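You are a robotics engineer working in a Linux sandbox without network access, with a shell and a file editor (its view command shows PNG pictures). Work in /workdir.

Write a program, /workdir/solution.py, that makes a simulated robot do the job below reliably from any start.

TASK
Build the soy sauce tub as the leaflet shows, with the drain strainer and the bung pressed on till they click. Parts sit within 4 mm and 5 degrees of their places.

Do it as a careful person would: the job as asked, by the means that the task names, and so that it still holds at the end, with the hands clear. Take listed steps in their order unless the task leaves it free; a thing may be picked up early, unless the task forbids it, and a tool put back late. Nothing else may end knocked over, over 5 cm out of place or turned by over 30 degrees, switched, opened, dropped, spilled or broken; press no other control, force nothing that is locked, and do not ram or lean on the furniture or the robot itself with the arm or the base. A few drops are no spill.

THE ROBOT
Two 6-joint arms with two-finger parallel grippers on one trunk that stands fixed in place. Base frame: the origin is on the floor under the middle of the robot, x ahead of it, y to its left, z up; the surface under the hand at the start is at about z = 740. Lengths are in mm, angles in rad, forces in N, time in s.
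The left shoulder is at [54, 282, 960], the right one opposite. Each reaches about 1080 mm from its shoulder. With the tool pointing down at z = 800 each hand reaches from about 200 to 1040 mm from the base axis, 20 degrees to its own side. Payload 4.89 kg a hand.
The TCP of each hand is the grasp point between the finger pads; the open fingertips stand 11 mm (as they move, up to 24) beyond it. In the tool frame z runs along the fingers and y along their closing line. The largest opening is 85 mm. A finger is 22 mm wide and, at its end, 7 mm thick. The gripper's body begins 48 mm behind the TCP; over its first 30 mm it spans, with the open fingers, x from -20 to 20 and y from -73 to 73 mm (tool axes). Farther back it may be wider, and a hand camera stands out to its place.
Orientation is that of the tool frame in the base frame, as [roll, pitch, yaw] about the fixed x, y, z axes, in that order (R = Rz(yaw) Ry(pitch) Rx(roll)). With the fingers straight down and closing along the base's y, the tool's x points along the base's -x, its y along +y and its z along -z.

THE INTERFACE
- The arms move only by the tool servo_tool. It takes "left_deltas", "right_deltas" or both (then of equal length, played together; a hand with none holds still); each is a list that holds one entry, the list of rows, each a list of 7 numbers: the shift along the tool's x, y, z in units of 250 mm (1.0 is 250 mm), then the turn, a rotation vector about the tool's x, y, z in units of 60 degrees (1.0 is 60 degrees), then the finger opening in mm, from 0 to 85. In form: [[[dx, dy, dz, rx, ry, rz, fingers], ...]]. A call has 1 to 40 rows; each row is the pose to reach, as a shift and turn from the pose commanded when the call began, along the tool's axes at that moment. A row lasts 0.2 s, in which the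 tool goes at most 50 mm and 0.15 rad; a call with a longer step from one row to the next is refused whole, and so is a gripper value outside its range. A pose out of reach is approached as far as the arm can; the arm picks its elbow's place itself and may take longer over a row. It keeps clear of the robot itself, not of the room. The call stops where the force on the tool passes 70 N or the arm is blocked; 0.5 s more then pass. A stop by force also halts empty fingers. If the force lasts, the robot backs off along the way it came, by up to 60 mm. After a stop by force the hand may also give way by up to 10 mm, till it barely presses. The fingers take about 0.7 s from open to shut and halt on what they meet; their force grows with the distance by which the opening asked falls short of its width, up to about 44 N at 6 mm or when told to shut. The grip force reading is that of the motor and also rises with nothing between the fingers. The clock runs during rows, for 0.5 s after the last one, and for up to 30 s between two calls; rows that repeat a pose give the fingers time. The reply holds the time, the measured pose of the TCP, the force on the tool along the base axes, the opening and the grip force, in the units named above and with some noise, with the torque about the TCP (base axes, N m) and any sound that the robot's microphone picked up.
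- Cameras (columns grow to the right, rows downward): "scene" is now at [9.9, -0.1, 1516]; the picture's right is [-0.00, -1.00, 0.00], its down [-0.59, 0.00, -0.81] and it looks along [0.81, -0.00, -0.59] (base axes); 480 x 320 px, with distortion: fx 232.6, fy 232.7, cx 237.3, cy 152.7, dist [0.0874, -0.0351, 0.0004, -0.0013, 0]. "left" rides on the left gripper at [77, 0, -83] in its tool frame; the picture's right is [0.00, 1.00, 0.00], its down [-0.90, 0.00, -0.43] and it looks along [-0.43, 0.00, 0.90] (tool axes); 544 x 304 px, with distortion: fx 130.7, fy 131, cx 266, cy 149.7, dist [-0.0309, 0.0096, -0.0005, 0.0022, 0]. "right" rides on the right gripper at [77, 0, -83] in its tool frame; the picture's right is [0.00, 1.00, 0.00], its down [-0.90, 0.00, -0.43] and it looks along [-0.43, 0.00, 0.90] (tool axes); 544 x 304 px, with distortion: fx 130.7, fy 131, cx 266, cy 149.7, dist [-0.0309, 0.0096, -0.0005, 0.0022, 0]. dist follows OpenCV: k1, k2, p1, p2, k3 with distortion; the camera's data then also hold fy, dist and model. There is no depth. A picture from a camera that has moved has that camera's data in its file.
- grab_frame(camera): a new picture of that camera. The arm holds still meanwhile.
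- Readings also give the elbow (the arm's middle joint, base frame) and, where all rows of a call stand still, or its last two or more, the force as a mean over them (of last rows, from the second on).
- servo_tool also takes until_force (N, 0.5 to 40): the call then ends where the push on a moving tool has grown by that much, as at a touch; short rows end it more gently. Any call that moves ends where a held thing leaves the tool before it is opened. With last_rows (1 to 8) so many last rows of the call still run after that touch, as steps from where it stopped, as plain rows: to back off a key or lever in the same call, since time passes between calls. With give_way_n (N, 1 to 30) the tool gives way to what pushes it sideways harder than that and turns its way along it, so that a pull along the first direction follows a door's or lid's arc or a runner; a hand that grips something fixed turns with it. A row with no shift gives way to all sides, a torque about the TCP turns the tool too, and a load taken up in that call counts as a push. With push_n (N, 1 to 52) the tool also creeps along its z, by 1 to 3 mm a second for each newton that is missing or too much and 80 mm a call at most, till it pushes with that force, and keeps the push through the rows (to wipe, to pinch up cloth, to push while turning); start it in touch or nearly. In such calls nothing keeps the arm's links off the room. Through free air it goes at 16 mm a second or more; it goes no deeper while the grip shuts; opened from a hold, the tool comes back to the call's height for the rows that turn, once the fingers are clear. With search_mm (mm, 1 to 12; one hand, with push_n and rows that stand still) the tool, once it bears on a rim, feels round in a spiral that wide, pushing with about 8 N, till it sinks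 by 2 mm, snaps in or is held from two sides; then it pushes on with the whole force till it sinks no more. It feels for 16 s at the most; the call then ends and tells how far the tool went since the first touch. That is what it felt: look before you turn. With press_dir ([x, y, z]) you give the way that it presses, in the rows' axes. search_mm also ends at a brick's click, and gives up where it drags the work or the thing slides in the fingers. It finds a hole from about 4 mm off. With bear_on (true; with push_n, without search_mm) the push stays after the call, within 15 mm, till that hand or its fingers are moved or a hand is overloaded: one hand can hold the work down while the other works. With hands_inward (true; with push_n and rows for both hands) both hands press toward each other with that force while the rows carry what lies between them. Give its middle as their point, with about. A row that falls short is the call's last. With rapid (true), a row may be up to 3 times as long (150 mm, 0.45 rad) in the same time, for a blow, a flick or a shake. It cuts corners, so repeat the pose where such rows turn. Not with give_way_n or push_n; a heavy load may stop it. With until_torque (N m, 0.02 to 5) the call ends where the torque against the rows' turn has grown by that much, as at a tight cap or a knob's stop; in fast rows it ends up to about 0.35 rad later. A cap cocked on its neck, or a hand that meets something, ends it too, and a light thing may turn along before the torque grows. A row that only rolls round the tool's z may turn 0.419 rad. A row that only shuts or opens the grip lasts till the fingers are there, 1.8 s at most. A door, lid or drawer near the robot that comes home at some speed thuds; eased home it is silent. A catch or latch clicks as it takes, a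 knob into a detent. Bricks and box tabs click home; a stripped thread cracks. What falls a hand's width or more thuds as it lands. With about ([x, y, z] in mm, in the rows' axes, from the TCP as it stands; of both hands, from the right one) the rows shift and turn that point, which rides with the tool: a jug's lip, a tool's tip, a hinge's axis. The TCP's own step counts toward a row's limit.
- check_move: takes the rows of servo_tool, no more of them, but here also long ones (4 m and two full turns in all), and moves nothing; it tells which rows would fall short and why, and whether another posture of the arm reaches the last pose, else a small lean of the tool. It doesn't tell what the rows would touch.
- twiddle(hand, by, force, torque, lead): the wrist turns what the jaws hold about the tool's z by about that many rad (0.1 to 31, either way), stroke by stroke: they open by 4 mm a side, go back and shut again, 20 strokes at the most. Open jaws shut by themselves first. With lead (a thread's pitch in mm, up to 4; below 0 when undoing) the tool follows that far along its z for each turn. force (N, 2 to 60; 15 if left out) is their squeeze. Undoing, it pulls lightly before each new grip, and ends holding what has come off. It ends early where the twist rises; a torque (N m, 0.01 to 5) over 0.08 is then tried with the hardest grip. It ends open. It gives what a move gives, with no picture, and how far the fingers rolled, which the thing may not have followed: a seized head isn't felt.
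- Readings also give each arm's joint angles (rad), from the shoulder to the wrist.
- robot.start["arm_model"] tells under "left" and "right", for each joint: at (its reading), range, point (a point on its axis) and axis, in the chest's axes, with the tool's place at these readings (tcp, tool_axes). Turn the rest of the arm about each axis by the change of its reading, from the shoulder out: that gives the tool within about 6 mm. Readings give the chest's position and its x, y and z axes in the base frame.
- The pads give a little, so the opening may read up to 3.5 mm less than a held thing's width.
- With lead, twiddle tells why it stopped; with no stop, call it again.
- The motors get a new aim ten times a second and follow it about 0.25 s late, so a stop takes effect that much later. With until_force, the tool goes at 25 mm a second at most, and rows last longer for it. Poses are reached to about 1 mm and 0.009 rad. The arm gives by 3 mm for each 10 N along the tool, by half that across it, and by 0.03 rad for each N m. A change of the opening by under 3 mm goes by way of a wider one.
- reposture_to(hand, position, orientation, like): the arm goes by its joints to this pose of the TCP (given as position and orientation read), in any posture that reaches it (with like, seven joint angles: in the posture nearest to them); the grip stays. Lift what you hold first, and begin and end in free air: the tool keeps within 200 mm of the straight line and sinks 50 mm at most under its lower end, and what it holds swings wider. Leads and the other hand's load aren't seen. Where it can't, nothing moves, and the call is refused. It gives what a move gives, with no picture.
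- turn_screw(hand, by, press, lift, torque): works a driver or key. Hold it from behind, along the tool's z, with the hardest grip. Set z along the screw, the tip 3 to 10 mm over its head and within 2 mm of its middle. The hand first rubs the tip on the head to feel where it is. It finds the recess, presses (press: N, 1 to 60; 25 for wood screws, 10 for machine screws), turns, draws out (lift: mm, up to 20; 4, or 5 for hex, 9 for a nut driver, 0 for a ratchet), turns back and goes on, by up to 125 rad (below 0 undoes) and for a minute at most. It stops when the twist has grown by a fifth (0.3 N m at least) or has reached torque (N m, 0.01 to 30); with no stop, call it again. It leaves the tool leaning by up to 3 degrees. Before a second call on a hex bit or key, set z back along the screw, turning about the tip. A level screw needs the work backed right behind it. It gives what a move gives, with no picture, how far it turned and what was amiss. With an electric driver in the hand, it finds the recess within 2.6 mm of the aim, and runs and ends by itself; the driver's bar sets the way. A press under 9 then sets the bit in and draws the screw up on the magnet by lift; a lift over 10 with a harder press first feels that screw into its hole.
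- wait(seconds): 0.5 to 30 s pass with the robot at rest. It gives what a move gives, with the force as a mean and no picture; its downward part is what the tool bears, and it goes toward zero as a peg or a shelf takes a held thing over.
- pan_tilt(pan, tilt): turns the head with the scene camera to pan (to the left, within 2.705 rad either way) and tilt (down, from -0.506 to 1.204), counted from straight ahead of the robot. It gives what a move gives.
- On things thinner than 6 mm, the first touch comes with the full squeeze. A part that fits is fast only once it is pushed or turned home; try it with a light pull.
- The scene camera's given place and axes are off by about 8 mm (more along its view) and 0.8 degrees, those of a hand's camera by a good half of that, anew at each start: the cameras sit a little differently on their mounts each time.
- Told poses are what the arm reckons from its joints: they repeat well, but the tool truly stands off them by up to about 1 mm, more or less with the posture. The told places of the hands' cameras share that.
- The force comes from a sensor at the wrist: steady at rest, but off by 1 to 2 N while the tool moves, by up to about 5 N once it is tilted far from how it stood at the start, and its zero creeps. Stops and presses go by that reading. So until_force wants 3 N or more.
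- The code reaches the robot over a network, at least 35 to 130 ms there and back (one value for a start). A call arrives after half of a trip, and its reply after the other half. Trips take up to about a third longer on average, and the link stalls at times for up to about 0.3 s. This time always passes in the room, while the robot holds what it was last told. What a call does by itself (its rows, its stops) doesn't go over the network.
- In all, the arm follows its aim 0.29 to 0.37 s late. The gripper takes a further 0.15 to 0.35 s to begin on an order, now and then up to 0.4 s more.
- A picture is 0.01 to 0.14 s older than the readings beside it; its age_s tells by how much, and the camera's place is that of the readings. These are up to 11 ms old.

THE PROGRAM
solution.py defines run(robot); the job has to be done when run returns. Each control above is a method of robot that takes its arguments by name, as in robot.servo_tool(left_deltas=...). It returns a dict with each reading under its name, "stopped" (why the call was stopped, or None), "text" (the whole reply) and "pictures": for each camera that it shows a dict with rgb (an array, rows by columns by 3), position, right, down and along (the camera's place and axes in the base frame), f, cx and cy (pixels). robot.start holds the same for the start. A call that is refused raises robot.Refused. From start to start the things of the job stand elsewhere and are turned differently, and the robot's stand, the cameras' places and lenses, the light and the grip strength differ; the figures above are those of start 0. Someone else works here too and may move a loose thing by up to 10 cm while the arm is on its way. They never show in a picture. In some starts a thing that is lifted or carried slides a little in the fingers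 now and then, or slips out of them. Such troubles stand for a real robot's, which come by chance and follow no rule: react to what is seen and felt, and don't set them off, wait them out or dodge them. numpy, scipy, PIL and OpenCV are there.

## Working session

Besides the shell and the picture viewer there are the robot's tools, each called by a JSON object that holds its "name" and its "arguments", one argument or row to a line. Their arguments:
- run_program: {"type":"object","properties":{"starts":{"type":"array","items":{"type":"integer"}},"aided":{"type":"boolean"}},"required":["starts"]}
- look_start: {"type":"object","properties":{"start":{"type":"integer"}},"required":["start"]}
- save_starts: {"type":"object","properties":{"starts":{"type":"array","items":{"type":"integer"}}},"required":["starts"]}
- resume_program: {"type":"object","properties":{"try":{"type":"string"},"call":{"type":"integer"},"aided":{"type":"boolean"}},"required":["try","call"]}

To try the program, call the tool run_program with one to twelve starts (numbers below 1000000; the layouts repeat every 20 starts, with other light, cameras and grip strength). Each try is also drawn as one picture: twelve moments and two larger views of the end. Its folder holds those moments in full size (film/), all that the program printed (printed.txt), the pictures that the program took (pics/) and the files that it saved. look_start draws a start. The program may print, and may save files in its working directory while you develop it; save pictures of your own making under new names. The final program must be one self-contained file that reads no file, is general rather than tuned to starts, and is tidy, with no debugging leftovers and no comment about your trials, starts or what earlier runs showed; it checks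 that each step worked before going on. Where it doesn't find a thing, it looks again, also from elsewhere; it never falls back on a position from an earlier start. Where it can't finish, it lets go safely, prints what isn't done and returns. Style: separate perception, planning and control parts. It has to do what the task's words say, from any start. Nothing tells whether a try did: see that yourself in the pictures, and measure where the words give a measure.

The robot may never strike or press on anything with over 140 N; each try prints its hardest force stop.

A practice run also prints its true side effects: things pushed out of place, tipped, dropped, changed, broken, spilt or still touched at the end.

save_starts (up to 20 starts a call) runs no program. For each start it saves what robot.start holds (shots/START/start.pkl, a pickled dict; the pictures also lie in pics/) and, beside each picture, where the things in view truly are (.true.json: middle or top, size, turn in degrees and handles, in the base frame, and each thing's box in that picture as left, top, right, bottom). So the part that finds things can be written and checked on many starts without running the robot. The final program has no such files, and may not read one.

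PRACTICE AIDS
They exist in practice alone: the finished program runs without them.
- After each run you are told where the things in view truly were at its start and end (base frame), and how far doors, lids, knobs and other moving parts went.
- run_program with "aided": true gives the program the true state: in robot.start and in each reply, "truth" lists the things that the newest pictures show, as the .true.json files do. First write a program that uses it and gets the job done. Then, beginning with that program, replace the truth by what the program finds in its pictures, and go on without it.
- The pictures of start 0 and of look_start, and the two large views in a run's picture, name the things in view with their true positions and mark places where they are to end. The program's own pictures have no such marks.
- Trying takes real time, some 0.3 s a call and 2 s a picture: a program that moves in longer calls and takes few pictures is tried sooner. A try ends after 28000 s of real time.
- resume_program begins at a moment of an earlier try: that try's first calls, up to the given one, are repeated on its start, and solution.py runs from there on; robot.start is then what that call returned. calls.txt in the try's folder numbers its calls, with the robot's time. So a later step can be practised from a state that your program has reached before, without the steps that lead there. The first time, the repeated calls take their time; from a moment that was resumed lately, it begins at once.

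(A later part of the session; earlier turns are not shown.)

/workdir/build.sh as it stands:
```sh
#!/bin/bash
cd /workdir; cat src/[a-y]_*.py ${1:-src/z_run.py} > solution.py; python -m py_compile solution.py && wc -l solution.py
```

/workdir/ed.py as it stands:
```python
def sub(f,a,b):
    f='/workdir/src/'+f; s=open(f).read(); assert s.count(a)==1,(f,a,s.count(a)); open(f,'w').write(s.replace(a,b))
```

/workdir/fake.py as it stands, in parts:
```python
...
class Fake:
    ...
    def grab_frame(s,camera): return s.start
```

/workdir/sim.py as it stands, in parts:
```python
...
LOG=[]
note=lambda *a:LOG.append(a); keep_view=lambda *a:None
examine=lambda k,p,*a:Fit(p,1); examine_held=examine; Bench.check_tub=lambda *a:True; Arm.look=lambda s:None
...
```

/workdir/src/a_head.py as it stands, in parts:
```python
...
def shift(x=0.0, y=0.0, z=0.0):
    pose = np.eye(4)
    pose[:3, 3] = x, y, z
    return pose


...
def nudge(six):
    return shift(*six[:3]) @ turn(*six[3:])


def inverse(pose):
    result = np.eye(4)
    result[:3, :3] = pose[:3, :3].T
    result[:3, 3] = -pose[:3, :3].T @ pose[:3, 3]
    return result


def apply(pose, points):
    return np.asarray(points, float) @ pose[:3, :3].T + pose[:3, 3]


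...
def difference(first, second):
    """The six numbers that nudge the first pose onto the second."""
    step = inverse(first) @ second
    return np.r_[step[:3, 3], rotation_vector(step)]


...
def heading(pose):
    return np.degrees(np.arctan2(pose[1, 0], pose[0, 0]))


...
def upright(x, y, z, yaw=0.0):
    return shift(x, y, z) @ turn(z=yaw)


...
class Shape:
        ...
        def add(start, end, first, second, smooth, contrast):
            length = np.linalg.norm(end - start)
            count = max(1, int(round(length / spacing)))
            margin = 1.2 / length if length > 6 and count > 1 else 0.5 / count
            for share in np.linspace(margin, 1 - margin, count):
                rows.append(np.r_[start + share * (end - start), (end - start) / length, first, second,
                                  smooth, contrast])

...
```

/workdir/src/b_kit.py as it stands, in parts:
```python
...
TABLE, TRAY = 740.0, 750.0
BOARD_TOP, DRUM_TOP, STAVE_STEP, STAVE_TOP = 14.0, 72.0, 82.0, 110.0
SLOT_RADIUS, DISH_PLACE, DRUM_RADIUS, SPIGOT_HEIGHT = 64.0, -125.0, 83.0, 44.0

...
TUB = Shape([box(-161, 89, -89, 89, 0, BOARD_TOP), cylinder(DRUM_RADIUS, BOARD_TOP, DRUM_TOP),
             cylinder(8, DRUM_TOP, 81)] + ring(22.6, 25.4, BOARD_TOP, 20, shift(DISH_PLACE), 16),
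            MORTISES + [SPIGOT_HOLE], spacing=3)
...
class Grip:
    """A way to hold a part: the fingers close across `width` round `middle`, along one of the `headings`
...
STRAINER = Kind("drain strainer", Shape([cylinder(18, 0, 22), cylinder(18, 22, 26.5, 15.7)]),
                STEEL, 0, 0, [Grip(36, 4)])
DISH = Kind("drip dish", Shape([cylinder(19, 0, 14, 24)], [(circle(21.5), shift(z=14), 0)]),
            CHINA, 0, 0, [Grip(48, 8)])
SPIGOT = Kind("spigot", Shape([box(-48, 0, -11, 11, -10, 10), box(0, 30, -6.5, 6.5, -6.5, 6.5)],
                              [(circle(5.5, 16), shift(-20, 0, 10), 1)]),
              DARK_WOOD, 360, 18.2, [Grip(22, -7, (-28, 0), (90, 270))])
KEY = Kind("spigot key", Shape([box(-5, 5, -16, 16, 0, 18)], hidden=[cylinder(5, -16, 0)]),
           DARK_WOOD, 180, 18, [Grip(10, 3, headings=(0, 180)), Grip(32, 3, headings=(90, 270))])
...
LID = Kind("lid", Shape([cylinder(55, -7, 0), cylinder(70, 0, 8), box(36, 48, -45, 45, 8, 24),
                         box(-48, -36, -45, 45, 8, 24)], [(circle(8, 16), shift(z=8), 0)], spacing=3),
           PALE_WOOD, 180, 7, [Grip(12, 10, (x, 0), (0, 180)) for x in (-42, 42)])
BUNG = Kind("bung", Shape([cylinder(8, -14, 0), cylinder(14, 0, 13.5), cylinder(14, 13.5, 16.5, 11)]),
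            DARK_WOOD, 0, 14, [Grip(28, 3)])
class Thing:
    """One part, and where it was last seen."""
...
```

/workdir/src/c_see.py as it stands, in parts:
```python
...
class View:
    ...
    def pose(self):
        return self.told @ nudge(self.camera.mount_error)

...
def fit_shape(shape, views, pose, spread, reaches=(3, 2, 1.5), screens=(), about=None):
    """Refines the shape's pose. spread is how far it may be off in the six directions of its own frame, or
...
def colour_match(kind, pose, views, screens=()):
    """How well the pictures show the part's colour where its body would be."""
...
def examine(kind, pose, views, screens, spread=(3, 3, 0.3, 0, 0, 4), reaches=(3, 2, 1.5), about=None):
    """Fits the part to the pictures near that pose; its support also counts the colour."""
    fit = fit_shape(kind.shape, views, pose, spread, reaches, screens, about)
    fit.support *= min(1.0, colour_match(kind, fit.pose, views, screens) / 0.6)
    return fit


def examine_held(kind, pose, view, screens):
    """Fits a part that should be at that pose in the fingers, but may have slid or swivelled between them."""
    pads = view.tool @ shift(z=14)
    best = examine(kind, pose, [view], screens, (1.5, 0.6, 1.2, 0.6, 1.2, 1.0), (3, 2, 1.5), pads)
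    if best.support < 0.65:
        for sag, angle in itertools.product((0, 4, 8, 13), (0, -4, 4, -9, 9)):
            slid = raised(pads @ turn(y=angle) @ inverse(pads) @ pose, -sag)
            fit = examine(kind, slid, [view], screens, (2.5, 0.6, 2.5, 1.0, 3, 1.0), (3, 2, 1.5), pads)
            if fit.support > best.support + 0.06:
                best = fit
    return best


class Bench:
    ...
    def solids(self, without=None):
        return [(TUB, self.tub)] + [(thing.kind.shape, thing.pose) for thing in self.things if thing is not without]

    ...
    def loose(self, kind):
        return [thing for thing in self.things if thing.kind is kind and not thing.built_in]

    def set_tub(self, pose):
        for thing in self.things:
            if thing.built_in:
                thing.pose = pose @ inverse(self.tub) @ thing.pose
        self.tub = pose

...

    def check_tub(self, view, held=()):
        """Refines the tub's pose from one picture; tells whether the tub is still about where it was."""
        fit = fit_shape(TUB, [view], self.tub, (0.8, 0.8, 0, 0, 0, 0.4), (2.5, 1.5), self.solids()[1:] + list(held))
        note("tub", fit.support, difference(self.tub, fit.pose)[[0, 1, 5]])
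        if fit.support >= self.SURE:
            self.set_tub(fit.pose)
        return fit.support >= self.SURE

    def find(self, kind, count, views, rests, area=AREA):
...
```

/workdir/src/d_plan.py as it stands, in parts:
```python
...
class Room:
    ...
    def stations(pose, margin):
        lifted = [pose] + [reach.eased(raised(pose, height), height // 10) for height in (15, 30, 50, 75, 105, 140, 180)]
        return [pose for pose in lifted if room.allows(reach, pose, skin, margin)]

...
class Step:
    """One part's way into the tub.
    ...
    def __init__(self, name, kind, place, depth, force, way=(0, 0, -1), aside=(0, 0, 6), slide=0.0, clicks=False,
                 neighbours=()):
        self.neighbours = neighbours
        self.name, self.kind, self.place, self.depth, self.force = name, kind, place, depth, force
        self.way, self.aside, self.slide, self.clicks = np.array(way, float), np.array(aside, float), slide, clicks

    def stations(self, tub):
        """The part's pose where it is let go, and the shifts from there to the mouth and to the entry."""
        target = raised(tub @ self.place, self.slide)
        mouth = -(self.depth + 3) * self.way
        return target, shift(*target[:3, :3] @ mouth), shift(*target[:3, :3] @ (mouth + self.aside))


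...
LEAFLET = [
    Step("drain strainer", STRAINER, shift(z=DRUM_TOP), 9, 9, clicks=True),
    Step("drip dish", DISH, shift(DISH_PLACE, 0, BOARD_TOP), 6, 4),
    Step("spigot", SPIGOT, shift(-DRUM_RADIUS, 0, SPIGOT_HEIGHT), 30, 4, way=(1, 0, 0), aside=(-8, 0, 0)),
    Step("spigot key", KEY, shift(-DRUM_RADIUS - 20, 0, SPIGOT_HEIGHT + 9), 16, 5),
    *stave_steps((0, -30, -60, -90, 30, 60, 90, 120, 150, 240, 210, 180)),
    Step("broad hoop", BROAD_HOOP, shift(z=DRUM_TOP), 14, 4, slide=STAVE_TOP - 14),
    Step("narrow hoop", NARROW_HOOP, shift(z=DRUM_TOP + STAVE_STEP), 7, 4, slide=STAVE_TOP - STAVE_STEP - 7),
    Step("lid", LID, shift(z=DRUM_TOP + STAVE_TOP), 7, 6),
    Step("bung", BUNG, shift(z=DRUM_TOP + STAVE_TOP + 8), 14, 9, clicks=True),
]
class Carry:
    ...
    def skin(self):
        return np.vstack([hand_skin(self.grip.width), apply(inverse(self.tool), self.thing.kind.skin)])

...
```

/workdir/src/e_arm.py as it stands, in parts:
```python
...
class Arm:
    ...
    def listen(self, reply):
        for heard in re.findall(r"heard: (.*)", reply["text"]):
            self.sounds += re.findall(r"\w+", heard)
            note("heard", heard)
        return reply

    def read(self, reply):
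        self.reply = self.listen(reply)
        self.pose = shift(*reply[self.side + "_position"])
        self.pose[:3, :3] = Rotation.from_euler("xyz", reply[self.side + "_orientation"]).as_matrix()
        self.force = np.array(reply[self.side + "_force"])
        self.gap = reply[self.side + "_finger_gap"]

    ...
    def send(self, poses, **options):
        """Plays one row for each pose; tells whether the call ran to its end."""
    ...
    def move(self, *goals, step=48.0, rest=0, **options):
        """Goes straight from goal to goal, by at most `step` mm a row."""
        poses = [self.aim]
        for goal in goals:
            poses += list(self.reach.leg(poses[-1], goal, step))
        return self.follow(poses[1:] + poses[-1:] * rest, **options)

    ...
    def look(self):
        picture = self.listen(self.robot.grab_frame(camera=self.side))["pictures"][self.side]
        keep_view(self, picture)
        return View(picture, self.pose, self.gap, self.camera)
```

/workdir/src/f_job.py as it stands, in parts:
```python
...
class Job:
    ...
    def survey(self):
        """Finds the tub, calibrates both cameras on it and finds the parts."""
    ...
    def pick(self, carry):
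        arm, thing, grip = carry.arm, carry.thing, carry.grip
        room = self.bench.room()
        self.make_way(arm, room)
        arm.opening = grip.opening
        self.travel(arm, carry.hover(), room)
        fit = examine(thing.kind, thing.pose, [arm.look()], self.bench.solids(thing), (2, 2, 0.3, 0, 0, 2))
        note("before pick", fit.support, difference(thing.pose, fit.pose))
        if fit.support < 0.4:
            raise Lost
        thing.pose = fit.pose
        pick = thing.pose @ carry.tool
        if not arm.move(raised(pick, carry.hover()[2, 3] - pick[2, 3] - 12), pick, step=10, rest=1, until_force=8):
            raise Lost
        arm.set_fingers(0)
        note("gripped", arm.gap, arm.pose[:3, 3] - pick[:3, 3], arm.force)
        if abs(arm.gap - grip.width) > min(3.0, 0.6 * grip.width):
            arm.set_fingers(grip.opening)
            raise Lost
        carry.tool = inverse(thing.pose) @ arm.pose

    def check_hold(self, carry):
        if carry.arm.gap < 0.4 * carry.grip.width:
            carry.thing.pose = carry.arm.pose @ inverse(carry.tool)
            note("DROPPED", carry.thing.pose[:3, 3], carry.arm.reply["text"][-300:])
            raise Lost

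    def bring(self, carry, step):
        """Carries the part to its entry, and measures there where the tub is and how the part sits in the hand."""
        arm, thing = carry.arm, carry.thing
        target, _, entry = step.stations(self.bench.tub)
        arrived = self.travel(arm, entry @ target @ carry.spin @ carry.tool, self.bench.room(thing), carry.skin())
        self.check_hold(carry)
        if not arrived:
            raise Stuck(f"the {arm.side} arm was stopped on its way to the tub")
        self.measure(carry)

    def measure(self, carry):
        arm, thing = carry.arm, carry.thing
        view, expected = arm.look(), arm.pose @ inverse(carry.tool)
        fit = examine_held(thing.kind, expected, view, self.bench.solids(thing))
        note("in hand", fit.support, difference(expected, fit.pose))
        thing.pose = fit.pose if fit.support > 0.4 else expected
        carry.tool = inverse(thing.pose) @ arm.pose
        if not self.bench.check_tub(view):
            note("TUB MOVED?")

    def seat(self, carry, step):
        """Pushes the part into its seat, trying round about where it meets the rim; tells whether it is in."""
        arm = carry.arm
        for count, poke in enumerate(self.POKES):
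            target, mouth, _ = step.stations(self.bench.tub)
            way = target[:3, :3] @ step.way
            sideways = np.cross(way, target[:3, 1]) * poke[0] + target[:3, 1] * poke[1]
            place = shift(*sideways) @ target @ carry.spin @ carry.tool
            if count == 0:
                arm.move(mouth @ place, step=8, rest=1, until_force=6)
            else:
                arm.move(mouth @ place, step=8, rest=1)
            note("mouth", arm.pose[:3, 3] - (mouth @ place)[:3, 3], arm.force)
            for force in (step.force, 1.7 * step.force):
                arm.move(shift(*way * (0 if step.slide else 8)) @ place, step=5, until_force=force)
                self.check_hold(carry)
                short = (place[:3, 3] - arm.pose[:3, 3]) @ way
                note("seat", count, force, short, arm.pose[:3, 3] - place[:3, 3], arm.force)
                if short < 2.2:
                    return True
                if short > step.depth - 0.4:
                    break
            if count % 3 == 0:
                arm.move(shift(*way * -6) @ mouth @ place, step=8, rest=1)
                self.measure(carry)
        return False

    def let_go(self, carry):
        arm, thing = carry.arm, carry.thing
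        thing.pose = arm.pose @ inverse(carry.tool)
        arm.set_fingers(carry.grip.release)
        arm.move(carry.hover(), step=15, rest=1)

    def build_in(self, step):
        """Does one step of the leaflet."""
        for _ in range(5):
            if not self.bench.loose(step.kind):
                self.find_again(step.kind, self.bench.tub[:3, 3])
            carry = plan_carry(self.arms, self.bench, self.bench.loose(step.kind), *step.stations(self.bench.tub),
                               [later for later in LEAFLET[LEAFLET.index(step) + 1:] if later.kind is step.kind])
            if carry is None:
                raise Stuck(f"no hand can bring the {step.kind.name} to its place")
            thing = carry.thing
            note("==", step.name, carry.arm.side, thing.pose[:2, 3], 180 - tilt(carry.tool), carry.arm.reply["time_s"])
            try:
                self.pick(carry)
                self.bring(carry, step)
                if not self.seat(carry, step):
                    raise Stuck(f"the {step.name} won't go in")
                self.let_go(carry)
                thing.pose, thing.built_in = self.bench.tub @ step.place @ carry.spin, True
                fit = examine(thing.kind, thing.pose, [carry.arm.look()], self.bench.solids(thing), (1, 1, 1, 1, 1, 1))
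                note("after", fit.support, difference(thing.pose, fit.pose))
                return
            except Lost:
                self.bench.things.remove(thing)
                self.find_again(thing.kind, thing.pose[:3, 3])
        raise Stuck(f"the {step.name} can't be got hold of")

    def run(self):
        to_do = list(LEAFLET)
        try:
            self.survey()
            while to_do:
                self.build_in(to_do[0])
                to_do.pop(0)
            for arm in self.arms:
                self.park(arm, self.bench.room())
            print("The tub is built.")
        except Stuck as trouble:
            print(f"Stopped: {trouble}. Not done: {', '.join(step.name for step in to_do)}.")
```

```bash
cd /workdir && python - <<'EOF'
from ed import sub
# local 6-DOF tub fit
sub('c_see.py','''        """Refines the tub's pose from one picture; tells whether the tub is still about where it was."""
        fit = fit_shape(TUB, [view], self.tub, (0.8, 0.8, 0, 0, 0, 0.4), (2.5, 1.5), self.solids()[1:] + list(held))
        note("tub", fit.support, difference(self.tub, fit.pose)[[0, 1, 5]])
        if fit.support >= self.SURE:
            self.set_tub(fit.pose)
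        return fit.support >= self.SURE
''','''        """Refines the tub's pose as this picture's arm reckons it; tells whether the tub is still about there."""
        level = upright(*self.tub[:2, 3], TABLE, heading(self.tub))
        fit = fit_shape(TUB, [view], level, (1, 1, 0.4, 0.1, 0.1, 0.4), (2.5, 1.5), self.solids()[1:])
        note("tub", fit.support, difference(level, fit.pose))
        if fit.support >= self.SURE:
            self.set_tub(fit.pose)
        return fit.support >= self.SURE
''')
sub('c_see.py','def check_tub(self, view, held=()):','def check_tub(self, view):')
sub('c_see.py','''    best = examine(kind, pose, [view], screens, (1.5, 0.6, 1.2, 0.6, 1.2, 1.0), (3, 2, 1.5), pads)
    if best.support < 0.65:''','''    best = fit_shape(kind.shape, [view], pose, (1.5, 0.6, 1.2, 0.6, 1.2, 1.0), (3, 2, 1.5), screens, pads)
    note("in hand", best.support, colour_match(kind, best.pose, [view], screens), difference(pose, best.pose))
    if best.support < 0.65:''')
sub('c_see.py','''            fit = examine(kind, slid, [view], screens, (2.5, 0.6, 2.5, 1.0, 3, 1.0), (3, 2, 1.5), pads)
            if fit.support > best.support + 0.06:
                best = fit
''','''            fit = fit_shape(kind.shape, [view], slid, (2.5, 0.6, 2.5, 1.0, 3, 1.0), (3, 2, 1.5), screens, pads)
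            if fit.support > best.support + 0.12:
                best = fit
                note("SLID?", best.support, difference(pose, best.pose))
''')
sub('f_job.py','''        note("in hand", fit.support, difference(expected, fit.pose))
        thing.pose = fit.pose if fit.support > 0.4 else expected
''','''        slid = np.linalg.norm(difference(expected, fit.pose)[:3]) > 4.5
        thing.pose = fit.pose if fit.support > 0.5 and (slid or thing.kind not in (STRAINER, KEY, BUNG, DISH)) else expected
''')
s=open('/workdir/src/f_job.py').read()
a=s.index('    def seat('); b=s.index('    def let_go(')
s=s[:a]+'''    def push(self, carry, step, place, way):
        """Pushes till the part goes no farther; gives how far it is short of its place."""
        arm = carry.arm
        short = (place[:3, 3] - arm.pose[:3, 3]) @ way
        for force in (step.force, 1.7 * step.force, 1.7 * step.force):
            arm.move(shift(*way * (short + step.beyond)) @ arm.aim, step=4, rest=1, until_force=force)
            self.check_hold(carry)
            before, short = short, (place[:3, 3] - arm.pose[:3, 3]) @ way
            note("push", force, short, arm.pose[:3, 3] - place[:3, 3], arm.force)
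            if short < 0.7 or short > step.depth - 0.4 or before - short < 0.4:
                break
        return short

    def seat(self, carry, step):
        """Pushes the part into its seat, trying round about where it meets the rim; tells whether it is in."""
        arm = carry.arm
        for count, poke in enumerate(self.POKES):
            target, mouth, _ = step.stations(self.bench.base(step))
            way = target[:3, :3] @ step.way
            sideways = np.cross(way, target[:3, 1]) * poke[0] + target[:3, 1] * poke[1]
            place = shift(*sideways) @ target @ carry.spin @ carry.tool
            if count == 0:
                arm.move(mouth @ place, step=8, rest=1, until_force=6)
            else:
                arm.move(mouth @ place, step=8, rest=1)
            note("mouth", count, arm.pose[:3, 3] - (mouth @ place)[:3, 3], arm.force)
            short = self.push(carry, step, place, way)
            if short > 2.2 and step.search:
                arm.send([arm.aim] * 2, push_n=step.force + 4, search_mm=6, press_dir=(way @ arm.aim[:3, :3]).tolist())
                note("SEARCH", arm.pose[:3, 3] - place[:3, 3], arm.force, extra(arm))
                arm.move(shift(*-way * max(0, -arm.force @ way - 3) * 0.3) @ arm.aim, rest=1)
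                short = self.push(carry, step, place, way)
            if short < 2.2:
                return True
            if count % 3 == 0:
                arm.move(shift(*way * -6) @ mouth @ place, step=8, rest=1)
                self.measure(carry)
            if step.search and count == 2:
                break
        return False

'''+s[b:]
s=s.replace('target, _, entry = step.stations(self.bench.tub)','target, _, entry = step.stations(self.bench.base(step))')
s=s.replace('self.bench.loose(step.kind), *step.stations(self.bench.tub),','self.bench.loose(step.kind), *step.stations(self.bench.base(step)),')
s=s.replace('''                thing.pose, thing.built_in = self.bench.tub @ step.place @ carry.spin, True
                fit = examine(thing.kind, thing.pose, [carry.arm.look()], self.bench.solids(thing), (1, 1, 1, 1, 1, 1))
                note("after", fit.support, difference(thing.pose, fit.pose))
''','''                thing.pose, thing.built_in = self.bench.base(step) @ step.place @ carry.spin, True
                view = carry.arm.look()
                self.bench.check_tub(view)
                spread = (2, 0.5, 0.5, 1, 1, 1) if thing.kind is SPIGOT else (1, 1, 1, 1, 1, 1)
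                fit = fit_shape(thing.kind.shape, [view], thing.pose, spread, screens=self.bench.solids(thing))
                note("after", fit.support, difference(thing.pose, fit.pose))
                if thing.kind is SPIGOT and fit.support > 0.5:
                    thing.pose = thing.pose @ shift(*difference(thing.pose, fit.pose)[:2])
''')
s=s.replace('''        to_do = list(LEAFLET)
        try:
            self.survey()
            while to_do:
''','''        to_do = list(LEAFLET)
        try:
            if not restore(self, to_do):
                self.survey()
            while to_do:
                checkpoint(self, to_do)
''')
open('/workdir/src/f_job.py','w').write(s)
sub('c_see.py','''    def set_tub(self, pose):''','''    def base(self, step):
        """The pose of what the step's part is built on."""
        return next((thing.pose for thing in self.things if thing.kind is step.on and thing.built_in), self.tub)

    def set_tub(self, pose):''')
sub('d_plan.py','''                 neighbours=()):
        self.neighbours = neighbours
''','''                 neighbours=(), on=None, beyond=8.0, search=False):
        self.neighbours, self.on, self.beyond, self.search = neighbours, on, beyond, search
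''')
sub('d_plan.py','9, 9, clicks=True),\n    Step("drip','9, 9, clicks=True, search=True),\n    Step("drip')
sub('d_plan.py','BOARD_TOP), 6, 4)','BOARD_TOP), 6, 4, search=True)')
sub('d_plan.py','30, 4, way=(1, 0, 0), aside=(-8, 0, 0))','30, 4, way=(1, 0, 0), aside=(-8, 0, 0), beyond=1.5)')
sub('d_plan.py','KEY, shift(-DRUM_RADIUS - 20, 0, SPIGOT_HEIGHT + 9), 16, 5)','KEY, shift(-20, 0, 9), 16, 5, on=SPIGOT, search=True)')
sub('d_plan.py','slide=STAVE_TOP - 14)','slide=STAVE_TOP - 14, beyond=0)')
sub('d_plan.py','slide=STAVE_TOP - STAVE_STEP - 7)','slide=STAVE_TOP - STAVE_STEP - 7, beyond=0)')
sub('d_plan.py','STAVE_TOP), 7, 6)','STAVE_TOP), 7, 6, search=True)')
sub('d_plan.py','shift(z=DRUM_TOP + STAVE_TOP + 8), 14, 9, clicks=True)','shift(z=8), 14, 9, clicks=True, on=LID, search=True)')
EOF
cat > src/y_dbg.py <<'EOF'


import os, pickle
np.set_printoptions(precision=1, suppress=True, linewidth=170)
VIEW_COUNT = itertools.count()
CALLS = [0]


def note(*items):
    with open("log.txt", "a") as file:
        print(*["%.2f" % item if isinstance(item, (float, np.floating)) else item for item in items], file=file)


def extra(arm):
    return " | ".join(line for line in arm.reply["text"].split("\n") if not line.startswith(
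        ("left_", "right_", "time_s", "chest", "head", "truth", "left j", "right j")))[:400]


def note_stop(arm):
    stop = arm.reply["stopped"]
    if stop and "as much as was asked" not in stop:
        note("STOP", stop, arm.force)


def keep_view(arm, picture):
    number = next(VIEW_COUNT)
    note("  view", number, arm.reply["time_s"])
    pickle.dump(dict(picture, tool=arm.pose, gap=arm.gap, side=arm.side, camera=vars(arm.camera)), open(f"v{number}.pkl", "wb"))


class Counting:
    def __init__(self, robot):
        self._robot = robot

    def __getattr__(self, name):
        value = getattr(self._robot, name)
        if name in ("start", "Refused"):
            return value

        def call(*a, **k):
            CALLS[0] += 1
            return value(*a, **k)
        return call


def checkpoint(job, to_do):
    note("checkpoint", len(LEAFLET) - len(to_do), "call", CALLS[0])
    state = dict(done=len(LEAFLET) - len(to_do), tub=job.bench.tub, calls=CALLS[0],
                 things=[(t.kind.name, {k: v for k, v in vars(t).items() if k != "kind"}) for t in job.bench.things],
                 arms=[(a.aim, a.opening, vars(a.camera), a in job.parked) for a in job.arms])
    pickle.dump(state, open(f"cp{state['done']}.pkl", "wb"))


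def restore(job, to_do):
    if job.arms[0].robot.start["time_s"] < 1:
        return False
    state = pickle.load(open(open("/workdir/resume.txt").read().strip(), "rb"))
    kinds = {step.kind.name: step.kind for step in LEAFLET}
    job.bench.tub, CALLS[0] = state["tub"], state["calls"]
    for name, rest in state["things"]:
        job.bench.things.append(Thing(kinds[name], None))
        vars(job.bench.things[-1]).update(rest)
    for arm, (aim, opening, camera, parked) in zip(job.arms, state["arms"]):
        arm.aim, arm.opening = aim, opening
        vars(arm.camera).update(camera)
        if parked:
            job.parked.add(arm)
    del to_do[:state["done"]]
    return True
EOF
cat > src/z_run.py <<'EOF'


def run(robot):
    Job(Counting(robot)).run()
EOF
sed -i 's/^note=lambda \*a:LOG.append(a); keep_view=lambda \*a:None/note=lambda *a:LOG.append(a); keep_view=checkpoint=lambda *a:None; fit_shape=lambda s,v,p,*a,**k:Fit(p,1)/' sim.py
./build.sh; python sim.py 2 13
```

```text
1414 solution.py
The tub is built.
2 [859.86 -33.14] -5.0 sim 382 cpu 7 slowest 0.3 r10 l0 r0 r0 r50(00) r40(01) l40(02) l40(03) l30(11) l35(13) l40(10) l10(14) l25(12) l15(05) l10(04) l0(15) r0 r0 l25 l20
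The tub is built.
13 [870. -74.] 0.0 sim 388 cpu 7 slowest 0.5 r5 l0 r0 r0 r50(00) r40(01) r50(02) l40(03) l35(13) l25(12) l30(11) l40(10) l0(14) l40(04) l20(05) l5(15) r0 r0 l35 l25
```

{"name": "run_program", "arguments": {
  "starts": [2,20,12,13]
}}

```text
start 2: the program ran to its end; ended at 134 s after 68 calls; force stops 0; side effects: tub dish is still touched; picture: runs/015_start2/film.png
truly, at the start (base frame, mm): tub bottom middle [824.0, -30.0, 780.0], turned -95.0 degrees; stave middle [820.0, 355.0, 812.0], turned -90.0 degrees; stave middle [820.0, 307.0, 812.0], turned -90.0 degrees; stave middle [820.0, 259.0, 812.0], turned -90.0 degrees; stave middle [820.0, 211.0, 812.0], turned -90.0 degrees; stave middle [820.0, 163.0, 812.0], turned -90.0 degrees; stave middle [820.0, 115.0, 812.0], turned -90.0 degrees; stave middle [915.0, 355.0, 812.0], turned -90.0 degrees; stave middle [915.0, 307.0, 812.0], turned -90.0 degrees; stave middle [915.0, 259.0, 812.0], turned -90.0 degrees; stave middle [915.0, 211.0, 812.0], turned -90.0 degrees; stave middle [915.0, 163.0, 812.0], turned -90.0 degrees; stave middle [915.0, 115.0, 812.0], turned -90.0 degrees; broad hoop middle [871.0, -263.0, 763.0], turned -90.0 degrees; narrow hoop middle [701.0, -263.0, 758.0], turned -90.0 degrees; drip dish middle [738.0, 135.0, 757.0], turned -90.0 degrees
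truly, at the end (base frame, mm): tub bottom middle [821.0, -32.0, 780.0], turned -94.0 degrees; stave middle [820.0, 355.0, 812.0], turned -90.0 degrees; stave middle [820.0, 307.0, 812.0], turned -90.0 degrees; stave middle [820.0, 259.0, 812.0], turned -90.0 degrees; stave middle [820.0, 211.0, 812.0], turned -90.0 degrees; stave middle [820.0, 163.0, 812.0], turned -90.0 degrees; stave middle [820.0, 115.0, 812.0], turned -90.0 degrees; stave middle [915.0, 355.0, 812.0], turned -90.0 degrees; stave middle [915.0, 211.0, 812.0], turned -90.0 degrees; stave middle [915.0, 163.0, 812.0], turned -90.0 degrees; stave middle [915.0, 115.0, 812.0], turned -90.0 degrees; broad hoop middle [871.0, -263.0, 763.0], turned -90.0 degrees; narrow hoop middle [701.0, -263.0, 758.0], turned -90.0 degrees; drip dish middle [733.0, -24.0, 763.0], turned -92.0 degrees; wooden tap middle [788.0, -390.0, 768.0], turned 0.0 degrees; tap key middle [688.0, -410.0, 768.0], turned -90.0 degrees
Stopped: the drip dish won't go in. Not done: drip dish, spigot, spigot key, stave 1, stave 2, stave 3, stave 4, stave 5, stave 6, stave 7, stave 8, stave 9, stave 10, stave 11, stave 12, broad hoop, narrow hoop, lid, bung.

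start 20: the program ran to its end; ended at 139 s after 75 calls; force stops 0; side effects: tub dish is still touched; picture: runs/015_start20/film.png
truly, at the start (base frame, mm): tub bottom middle [836.0, -36.0, 780.0], turned -81.0 degrees; stave middle [819.0, 354.0, 812.0], turned -90.0 degrees; stave middle [819.0, 306.0, 812.0], turned -90.0 degrees; stave middle [819.0, 258.0, 812.0], turned -90.0 degrees; stave middle [819.0, 210.0, 812.0], turned -90.0 degrees; stave middle [818.0, 162.0, 812.0], turned -90.0 degrees; stave middle [818.0, 114.0, 812.0], turned -90.0 degrees; stave middle [914.0, 354.0, 812.0], turned -90.0 degrees; stave middle [914.0, 306.0, 812.0], turned -90.0 degrees; stave middle [914.0, 258.0, 812.0], turned -90.0 degrees; stave middle [914.0, 210.0, 812.0], turned -90.0 degrees; stave middle [913.0, 162.0, 812.0], turned -90.0 degrees; stave middle [913.0, 114.0, 812.0], turned -90.0 degrees; broad hoop middle [868.0, -255.0, 763.0], turned -89.0 degrees; narrow hoop middle [698.0, -259.0, 758.0], turned -89.0 degrees; drip dish middle [736.0, 134.0, 757.0], turned -90.0 degrees
truly, at the end (base frame, mm): tub bottom middle [835.0, -36.0, 780.0], turned -81.0 degrees; stave middle [819.0, 354.0, 812.0], turned -90.0 degrees; stave middle [819.0, 306.0, 812.0], turned -90.0 degrees; stave middle [819.0, 258.0, 812.0], turned -90.0 degrees; stave middle [819.0, 210.0, 812.0], turned -90.0 degrees; stave middle [818.0, 162.0, 812.0], turned -90.0 degrees; stave middle [818.0, 114.0, 812.0], turned -90.0 degrees; stave middle [914.0, 354.0, 812.0], turned -90.0 degrees; stave middle [914.0, 306.0, 812.0], turned -90.0 degrees; stave middle [914.0, 210.0, 812.0], turned -90.0 degrees; stave middle [913.0, 162.0, 812.0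], turned -90.0 degrees; stave middle [913.0, 114.0, 812.0], turned -90.0 degrees; broad hoop middle [868.0, -255.0, 763.0], turned -89.0 degrees; narrow hoop middle [698.0, -259.0, 758.0], turned -89.0 degrees; drip dish middle [748.0, -49.0, 763.0], turned -94.0 degrees; wooden tap middle [788.0, -384.0, 768.0], turned 1.0 degrees
Stopped: the drip dish won't go in. Not done: drip dish, spigot, spigot key, stave 1, stave 2, stave 3, stave 4, stave 5, stave 6, stave 7, stave 8, stave 9, stave 10, stave 11, stave 12, broad hoop, narrow hoop, lid, bung.

start 12: the program ran to its end; ended at 212 s after 119 calls; force stops 0; side effects: tub tap is still touched; picture: runs/015_start12/film.png
truly, at the start (base frame, mm): tub bottom middle [790.0, -73.0, 780.0], turned -90.0 degrees; stave middle [820.0, 355.0, 812.0], turned -90.0 degrees; stave middle [820.0, 307.0, 812.0], turned -90.0 degrees; stave middle [820.0, 259.0, 812.0], turned -90.0 degrees; stave middle [820.0, 211.0, 812.0], turned -90.0 degrees; stave middle [820.0, 163.0, 812.0], turned -90.0 degrees; stave middle [820.0, 115.0, 812.0], turned -90.0 degrees; stave middle [915.0, 355.0, 812.0], turned -90.0 degrees; stave middle [915.0, 307.0, 812.0], turned -90.0 degrees; stave middle [915.0, 259.0, 812.0], turned -90.0 degrees; stave middle [915.0, 211.0, 812.0], turned -90.0 degrees; stave middle [915.0, 163.0, 812.0], turned -90.0 degrees; stave middle [915.0, 115.0, 812.0], turned -90.0 degrees; broad hoop middle [871.0, -263.0, 763.0], turned -90.0 degrees; narrow hoop middle [701.0, -263.0, 758.0], turned -90.0 degrees; drip dish middle [738.0, 135.0, 757.0], turned -90.0 degrees
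truly, at the end (base frame, mm): tub bottom middle [790.0, -73.0, 780.0], turned -90.0 degrees; stave middle [820.0, 355.0, 812.0], turned -90.0 degrees; stave middle [820.0, 307.0, 812.0], turned -90.0 degrees; stave middle [820.0, 259.0, 812.0], turned -90.0 degrees; stave middle [820.0, 211.0, 812.0], turned -90.0 degrees; stave middle [820.0, 163.0, 812.0], turned -90.0 degrees; stave middle [820.0, 115.0, 812.0], turned -90.0 degrees; stave middle [915.0, 355.0, 812.0], turned -90.0 degrees; stave middle [915.0, 307.0, 812.0], turned -90.0 degrees; stave middle [915.0, 259.0, 812.0], turned -90.0 degrees; stave middle [915.0, 211.0, 812.0], turned -90.0 degrees; stave middle [915.0, 163.0, 812.0], turned -90.0 degrees; stave middle [915.0, 115.0, 812.0], turned -90.0 degrees; broad hoop middle [871.0, -263.0, 763.0], turned -90.0 degrees; narrow hoop middle [701.0, -263.0, 758.0], turned -90.0 degrees; drip dish middle [702.0, -72.0, 763.0], turned -89.0 degrees
Stopped: the spigot won't go in. Not done: spigot, spigot key, stave 1, stave 2, stave 3, stave 4, stave 5, stave 6, stave 7, stave 8, stave 9, stave 10, stave 11, stave 12, broad hoop, narrow hoop, lid, bung.

start 13: the program ran to its end; ended at 134 s after 69 calls; force stops 0; side effects: tub dish is still touched; picture: runs/015_start13/film.png
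truly, at the start (base frame, mm): tub bottom middle [834.0, -74.0, 780.0], turned -90.0 degrees; stave middle [820.0, 355.0, 812.0], turned -90.0 degrees; stave middle [820.0, 307.0, 812.0], turned -90.0 degrees; stave middle [820.0, 259.0, 812.0], turned -90.0 degrees; stave middle [820.0, 211.0, 812.0], turned -90.0 degrees; stave middle [820.0, 163.0, 812.0], turned -90.0 degrees; stave middle [820.0, 115.0, 812.0], turned -90.0 degrees; stave middle [915.0, 355.0, 812.0], turned -90.0 degrees; stave middle [915.0, 307.0, 812.0], turned -90.0 degrees; stave middle [915.0, 259.0, 812.0], turned -90.0 degrees; stave middle [915.0, 211.0, 812.0], turned -90.0 degrees; stave middle [915.0, 163.0, 812.0], turned -90.0 degrees; stave middle [915.0, 115.0, 812.0], turned -90.0 degrees; broad hoop middle [871.0, -263.0, 763.0], turned -90.0 degrees; narrow hoop middle [701.0, -263.0, 758.0], turned -90.0 degrees; drip dish middle [738.0, 135.0, 757.0], turned -90.0 degrees
truly, at the end (base frame, mm): tub bottom middle [833.0, -74.0, 780.0], turned -90.0 degrees; stave middle [820.0, 355.0, 812.0], turned -90.0 degrees; stave middle [820.0, 307.0, 812.0], turned -90.0 degrees; stave middle [820.0, 259.0, 812.0], turned -90.0 degrees; stave middle [820.0, 211.0, 812.0], turned -90.0 degrees; stave middle [820.0, 163.0, 812.0], turned -90.0 degrees; stave middle [820.0, 115.0, 812.0], turned -90.0 degrees; stave middle [915.0, 355.0, 812.0], turned -90.0 degrees; stave middle [915.0, 307.0, 812.0], turned -90.0 degrees; stave middle [915.0, 259.0, 812.0], turned -90.0 degrees; stave middle [915.0, 163.0, 812.0], turned -90.0 degrees; stave middle [915.0, 115.0, 812.0], turned -90.0 degrees; broad hoop middle [871.0, -263.0, 763.0], turned -90.0 degrees; narrow hoop middle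 [701.0, -263.0, 758.0], turned -90.0 degrees; drip dish middle [744.0, -74.0, 763.0], turned -87.0 degrees; wooden tap middle [788.0, -390.0, 768.0], turned 0.0 degrees
Stopped: the drip dish won't go in. Not done: drip dish, spigot, spigot key, stave 1, stave 2, stave 3, stave 4, stave 5, stave 6, stave 7, stave 8, stave 9, stave 10, stave 11, stave 12, broad hoop, narrow hoop, lid, bung.
```

```bash
cd /workdir; cat > lg.sh <<'EOF'
#!/bin/bash
# lg.sh run from-pattern [lines]
grep -v "^found\|^front\|^checkpoint" /workdir/runs/$1/log.txt | sed -n "/${2:-== }/,\$p" | sed -E 's/ +/ /g; s/\[ /[/g; s/ \]/]/g' | cut -c1-${W:-330} | head -${3:-50}
EOF
chmod +x lg.sh; ./lg.sh 015_start2 "== drain" 28; echo; ./lg.sh 015_start12 "== drip" 45
```

```text
== drain strainer right [904.1 -412.8] 10.00 27.00
 view 15 65.80
before pick 0.59 [-0.3 -0.5 -0.1 0. 0. -0.3]
gripped 35.50 [0.1 0.5 0.4] [-0.4 -0.1 0.5]
 view 16 74.00
in hand 0.79 0.82 [0.8 0.5 -1.5 -0.7 1.9 -0.2]
tub 0.89 [0.3 0.5 0.5 0. 0. 0.2]
mouth 0 [0.6 -0.6 -0.] [-0.7 0.4 0.2]
heard snap
push 9 0.48 [0.1 -0.3 0.5] [-0.2 0.4 1.9]
 view 17 80.30
tub 0.92 [0.1 -0.4 0.4 0. 0. -0.1]
after 0.77 [-0.1 -0.4 -0.3 -1.1 1.9 -0.]
== drip dish left [737.9 135.2] 0.00 62.70
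 view 18 87.30
before pick 0.94 [-0. -0.1 0.3 0. 0. -0.4]
gripped 47.20 [1. 0.2 0.3] [-0.4 0.6 0.]
 view 19 94.10
in hand 0.85 0.43 [0. 0.6 1. -0. 0.2 0.]
tub 0.96 [1.1 -0.1 0.3 -0. 0. -0.1]
mouth 0 [0.2 0.8 0.3] [-0.3 0.6 0.2]
push 4 6.40 [-0.2 0.4 6.4] [-1.2 -0.5 0.2]
STOP stopped in row 2 (left hand): it sank and bears again, or is held from two sides; the commanded pose is now the measured one [-0.4 -0.2 1.4]
SEARCH [-3.2 -0.2 3.] [-0.4 -0.2 1.4] the left tool went since the first touch: [-2.9, -0.6, -3.2] | stopped in row 2 (left hand): it sank and bears again, or is held from two sides; the commanded pose is now the measured one
push 4 3.00 [-3. -0. 3.] [0.1 0.4 0.2]
 view 20 108.20
in hand 0.87 0.58 [-0.1 0.4 0.7 0.1 0. -0.]
tub 0.92 [-1. -0.5 0.2 -0. -0. 0.3]

== drip dish left [737.6 134.6] 0.00 62.00
 view 23 99.00
before pick 0.85 [0.2 -0.5 0.5 0. 0. -0.1]
gripped 47.60 [0.1 1. 0.6] [0.5 -0.1 0.1]
 view 24 105.90
in hand 0.79 0.29 [-0.4 1.7 0.7 0.1 0.5 0.]
tub 0.87 [1.4 -2.3 -0.3 -0. -0. -0.2]
mouth 0 [0.1 0.4 -0.4] [-0.8 0.1 -0.3]
push 4 7.52 [0.2 0.2 7.5] [-1.2 -0.8 0.5]
STOP stopped in row 2 (left hand): it sank and bears again, or is held from two sides; the commanded pose is now the measured one [-0.2 0.1 -0.1]
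SEARCH [-2.5 -1.7 3.2] [-0.2 0.1 -0.1] the left tool went since the first touch: [-2.6, -1.4, -3.6] | stopped in row 2 (left hand): it sank and bears again, or is held from two sides; the commanded pose is now the measured one
push 4 3.12 [-2.4 -1.7 3.1] [-0.1 0.3 0.]
 view 25 120.30
in hand 0.77 0.26 [-0.7 1.7 1.2 0.3 0. -0.]
tub 0.86 [-0.8 -0.2 -0.1 0. -0. 0.1]
mouth 1 [0.1 -0.6 -0.] [0.9 -0.3 -0.6]
push 4 6.77 [-0.1 -0.9 6.8] [-0.2 -1.2 0.4]
STOP stopped in row 2 (left hand): it sank and bears again, or is held from two sides; the commanded pose is now the measured one [0.3 -0.6 0.2]
SEARCH [-1.1 -4.5 2.6] [0.3 -0.6 0.2] the left tool went since the first touch: [-1.0, -2.8, -3.1] | stopped in row 2 (left hand): it sank and bears again, or is held from two sides; the commanded pose is now the measured one
push 4 2.57 [-0.9 -4.2 2.6] [-0.1 -0.1 1.1]
mouth 2 [0.1 0.4 -0.5] [0.2 -0.3 -0.3]
push 4 5.67 [-0.1 0. 5.7] [-1. -0.9 0.3]
SEARCH [-3.4 0.8 1.7] [-1.1 -0.3 6.3] the left tool went since the first touch: [-3.3, 0.8, -0.9]
push 4 1.77 [-3.3 0.8 1.8] [-0.1 -0.1 1.7]
 view 26 158.40
tub 0.70 [0.4 0.3 -0.1 0.1 -0. -0.2]
after 0.51 [-0.6 -1.2 -0.5 -2.5 -0.2 -0.1]
== spigot right [787.9 -379.6] 0.00 95.80
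 view 27 166.20
before pick 0.93 [-0.7 -0.7 -0.2 0. 0. -0.2]
gripped 22.10 [-0.3 -0.5 0.4] [1.1 -0.6 0.1]
 view 28 174.90
in hand 0.64 0.46 [-0.1 0.6 -0.7 -0. 1.1 0.1]
tub 0.86 [-1.1 2.6 0.1 -0. -0. 0.2]
mouth 0 [0.4 -0.1 0.2] [-0.2 -0.6 -0.4]
push 4 31.20 [-31.2 -0. -0.1] [1.4 -0.7 -2.]
 view 29 179.30
in hand 0.71 0.52 [-1.2 0.2 0.7 0. 0.5 0.1]
tub 0.81 [-0.4 0.2 0. -0. -0. -0.]
mouth 1 [-0.1 -0.2 0.] [-1.5 -1.6 -0.1]
push 4 32.53 [-32.5 -0.7 -0.5] [0.1 -1.1 -0.7]
mouth 2 [0.2 1.1 0.4] [0.1 -0.4 -0.5]
push 4 4.02 [-4. 1.2 0.] [-0.3 -0.2 -0.1]
push 6.80 3.82 [-3.8 1.3 0.2] [0.4 -0.5 -0.6]
mouth 3 [0.1 -0.5 0.2] [-0.5 -0.7 -0.9]
```

```bash
cd /workdir && python - <<'EOF'
from ed import sub
sub('b_kit.py','64.0, -125.0, 83.0','64.0, -124.7, 83.0')
sub('b_kit.py','[Grip(48, 8)]','[Grip(48, 6.5)]')
sub('d_plan.py','shift(DISH_PLACE, 0, BOARD_TOP), 6, 4, search=True)','shift(DISH_PLACE, 0, BOARD_TOP + 2), 4, 4, search=True)')
sub('f_job.py','''        carry.tool = inverse(thing.pose) @ arm.pose

    def check_hold''','''        carry.tool = carry.tool @ nudge(difference(pick, arm.pose) * (1, 0, 1, 0, 1, 0))

    def check_hold''')
sub('f_job.py','(STRAINER, KEY, BUNG, DISH)','(STRAINER, KEY)')
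sub('f_job.py','if short > 2.2 and step.search:','if short > 3.2 and step.search:')
sub('f_job.py','if short < 2.2:','if short < (5 if step.kind is SPIGOT else 3.2):')
sub('y_dbg.py','''    note("  view", number, arm.reply["time_s"])
''','''    note("  view", number, arm.reply["time_s"])
    picture = dict(picture, truth=arm.seen.get("truth"))
''')
sub('e_arm.py','''        picture = self.listen(self.robot.grab_frame(camera=self.side))["pictures"][self.side]
''','''        self.seen = self.listen(self.robot.grab_frame(camera=self.side))
        picture = self.seen["pictures"][self.side]
''')
sub('y_dbg.py','''class Counting:''','''def note_truth(arm, thing, tub):
    truth = arm.seen.get("truth")
    if truth:
        things = truth["things"] if isinstance(truth, dict) else truth
        middle = apply(thing.pose, (thing.kind.skin.min(0) + thing.kind.skin.max(0)) / 2)
        near = min(things, key=lambda t: np.linalg.norm(t["centre"] - middle))
        base = [t for t in things if t["name"] == "tub bottom"]
        note("  truth", near["name"], (near["centre"] - middle) @ thing.pose[:3, :3], near["yaw"] + 90 - heading(thing.pose), near.get("size"),
             "tub", base and base[0]["centre"] - apply(tub, (-36, 0, 40)))


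class Counting:''')
sub('f_job.py','''                if thing.kind is SPIGOT and fit.support''','''                note_truth(carry.arm, thing, self.bench.tub)
                if thing.kind is SPIGOT and fit.support''')
EOF
sed -i 's/keep_view=checkpoint=/keep_view=checkpoint=note_truth=/' sim.py; ./build.sh; python sim.py 2 | cut -c1-50; python -c "
import json;print(json.load(open('/workdir/shots/2/pics/000_scene.true.json'))['things'][:2])"
```

```text
1428 solution.py
The tub is built.
2 [859.86 -33.14] -5.0 sim 381 cpu 7 slowest 0.3 r
[{'name': 'tub bottom', 'centre': [824.0, -30.0, 780.0], 'size': [176.0, 248.0, 81.0], 'yaw': -95.0, 'tilt': 0, 'foot_top_z': [740.0, 821.0], 'box': [215, 147, 253, 192]}, {'name': 'stave', 'centre': [820.0, 355.0, 812.0], 'size': [37.0, 16.0, 124.0], 'yaw': -90.0, 'tilt': 0, 'foot_top_z': [750.0, 874.0], 'box': [145, 155, 159, 174]}]
```

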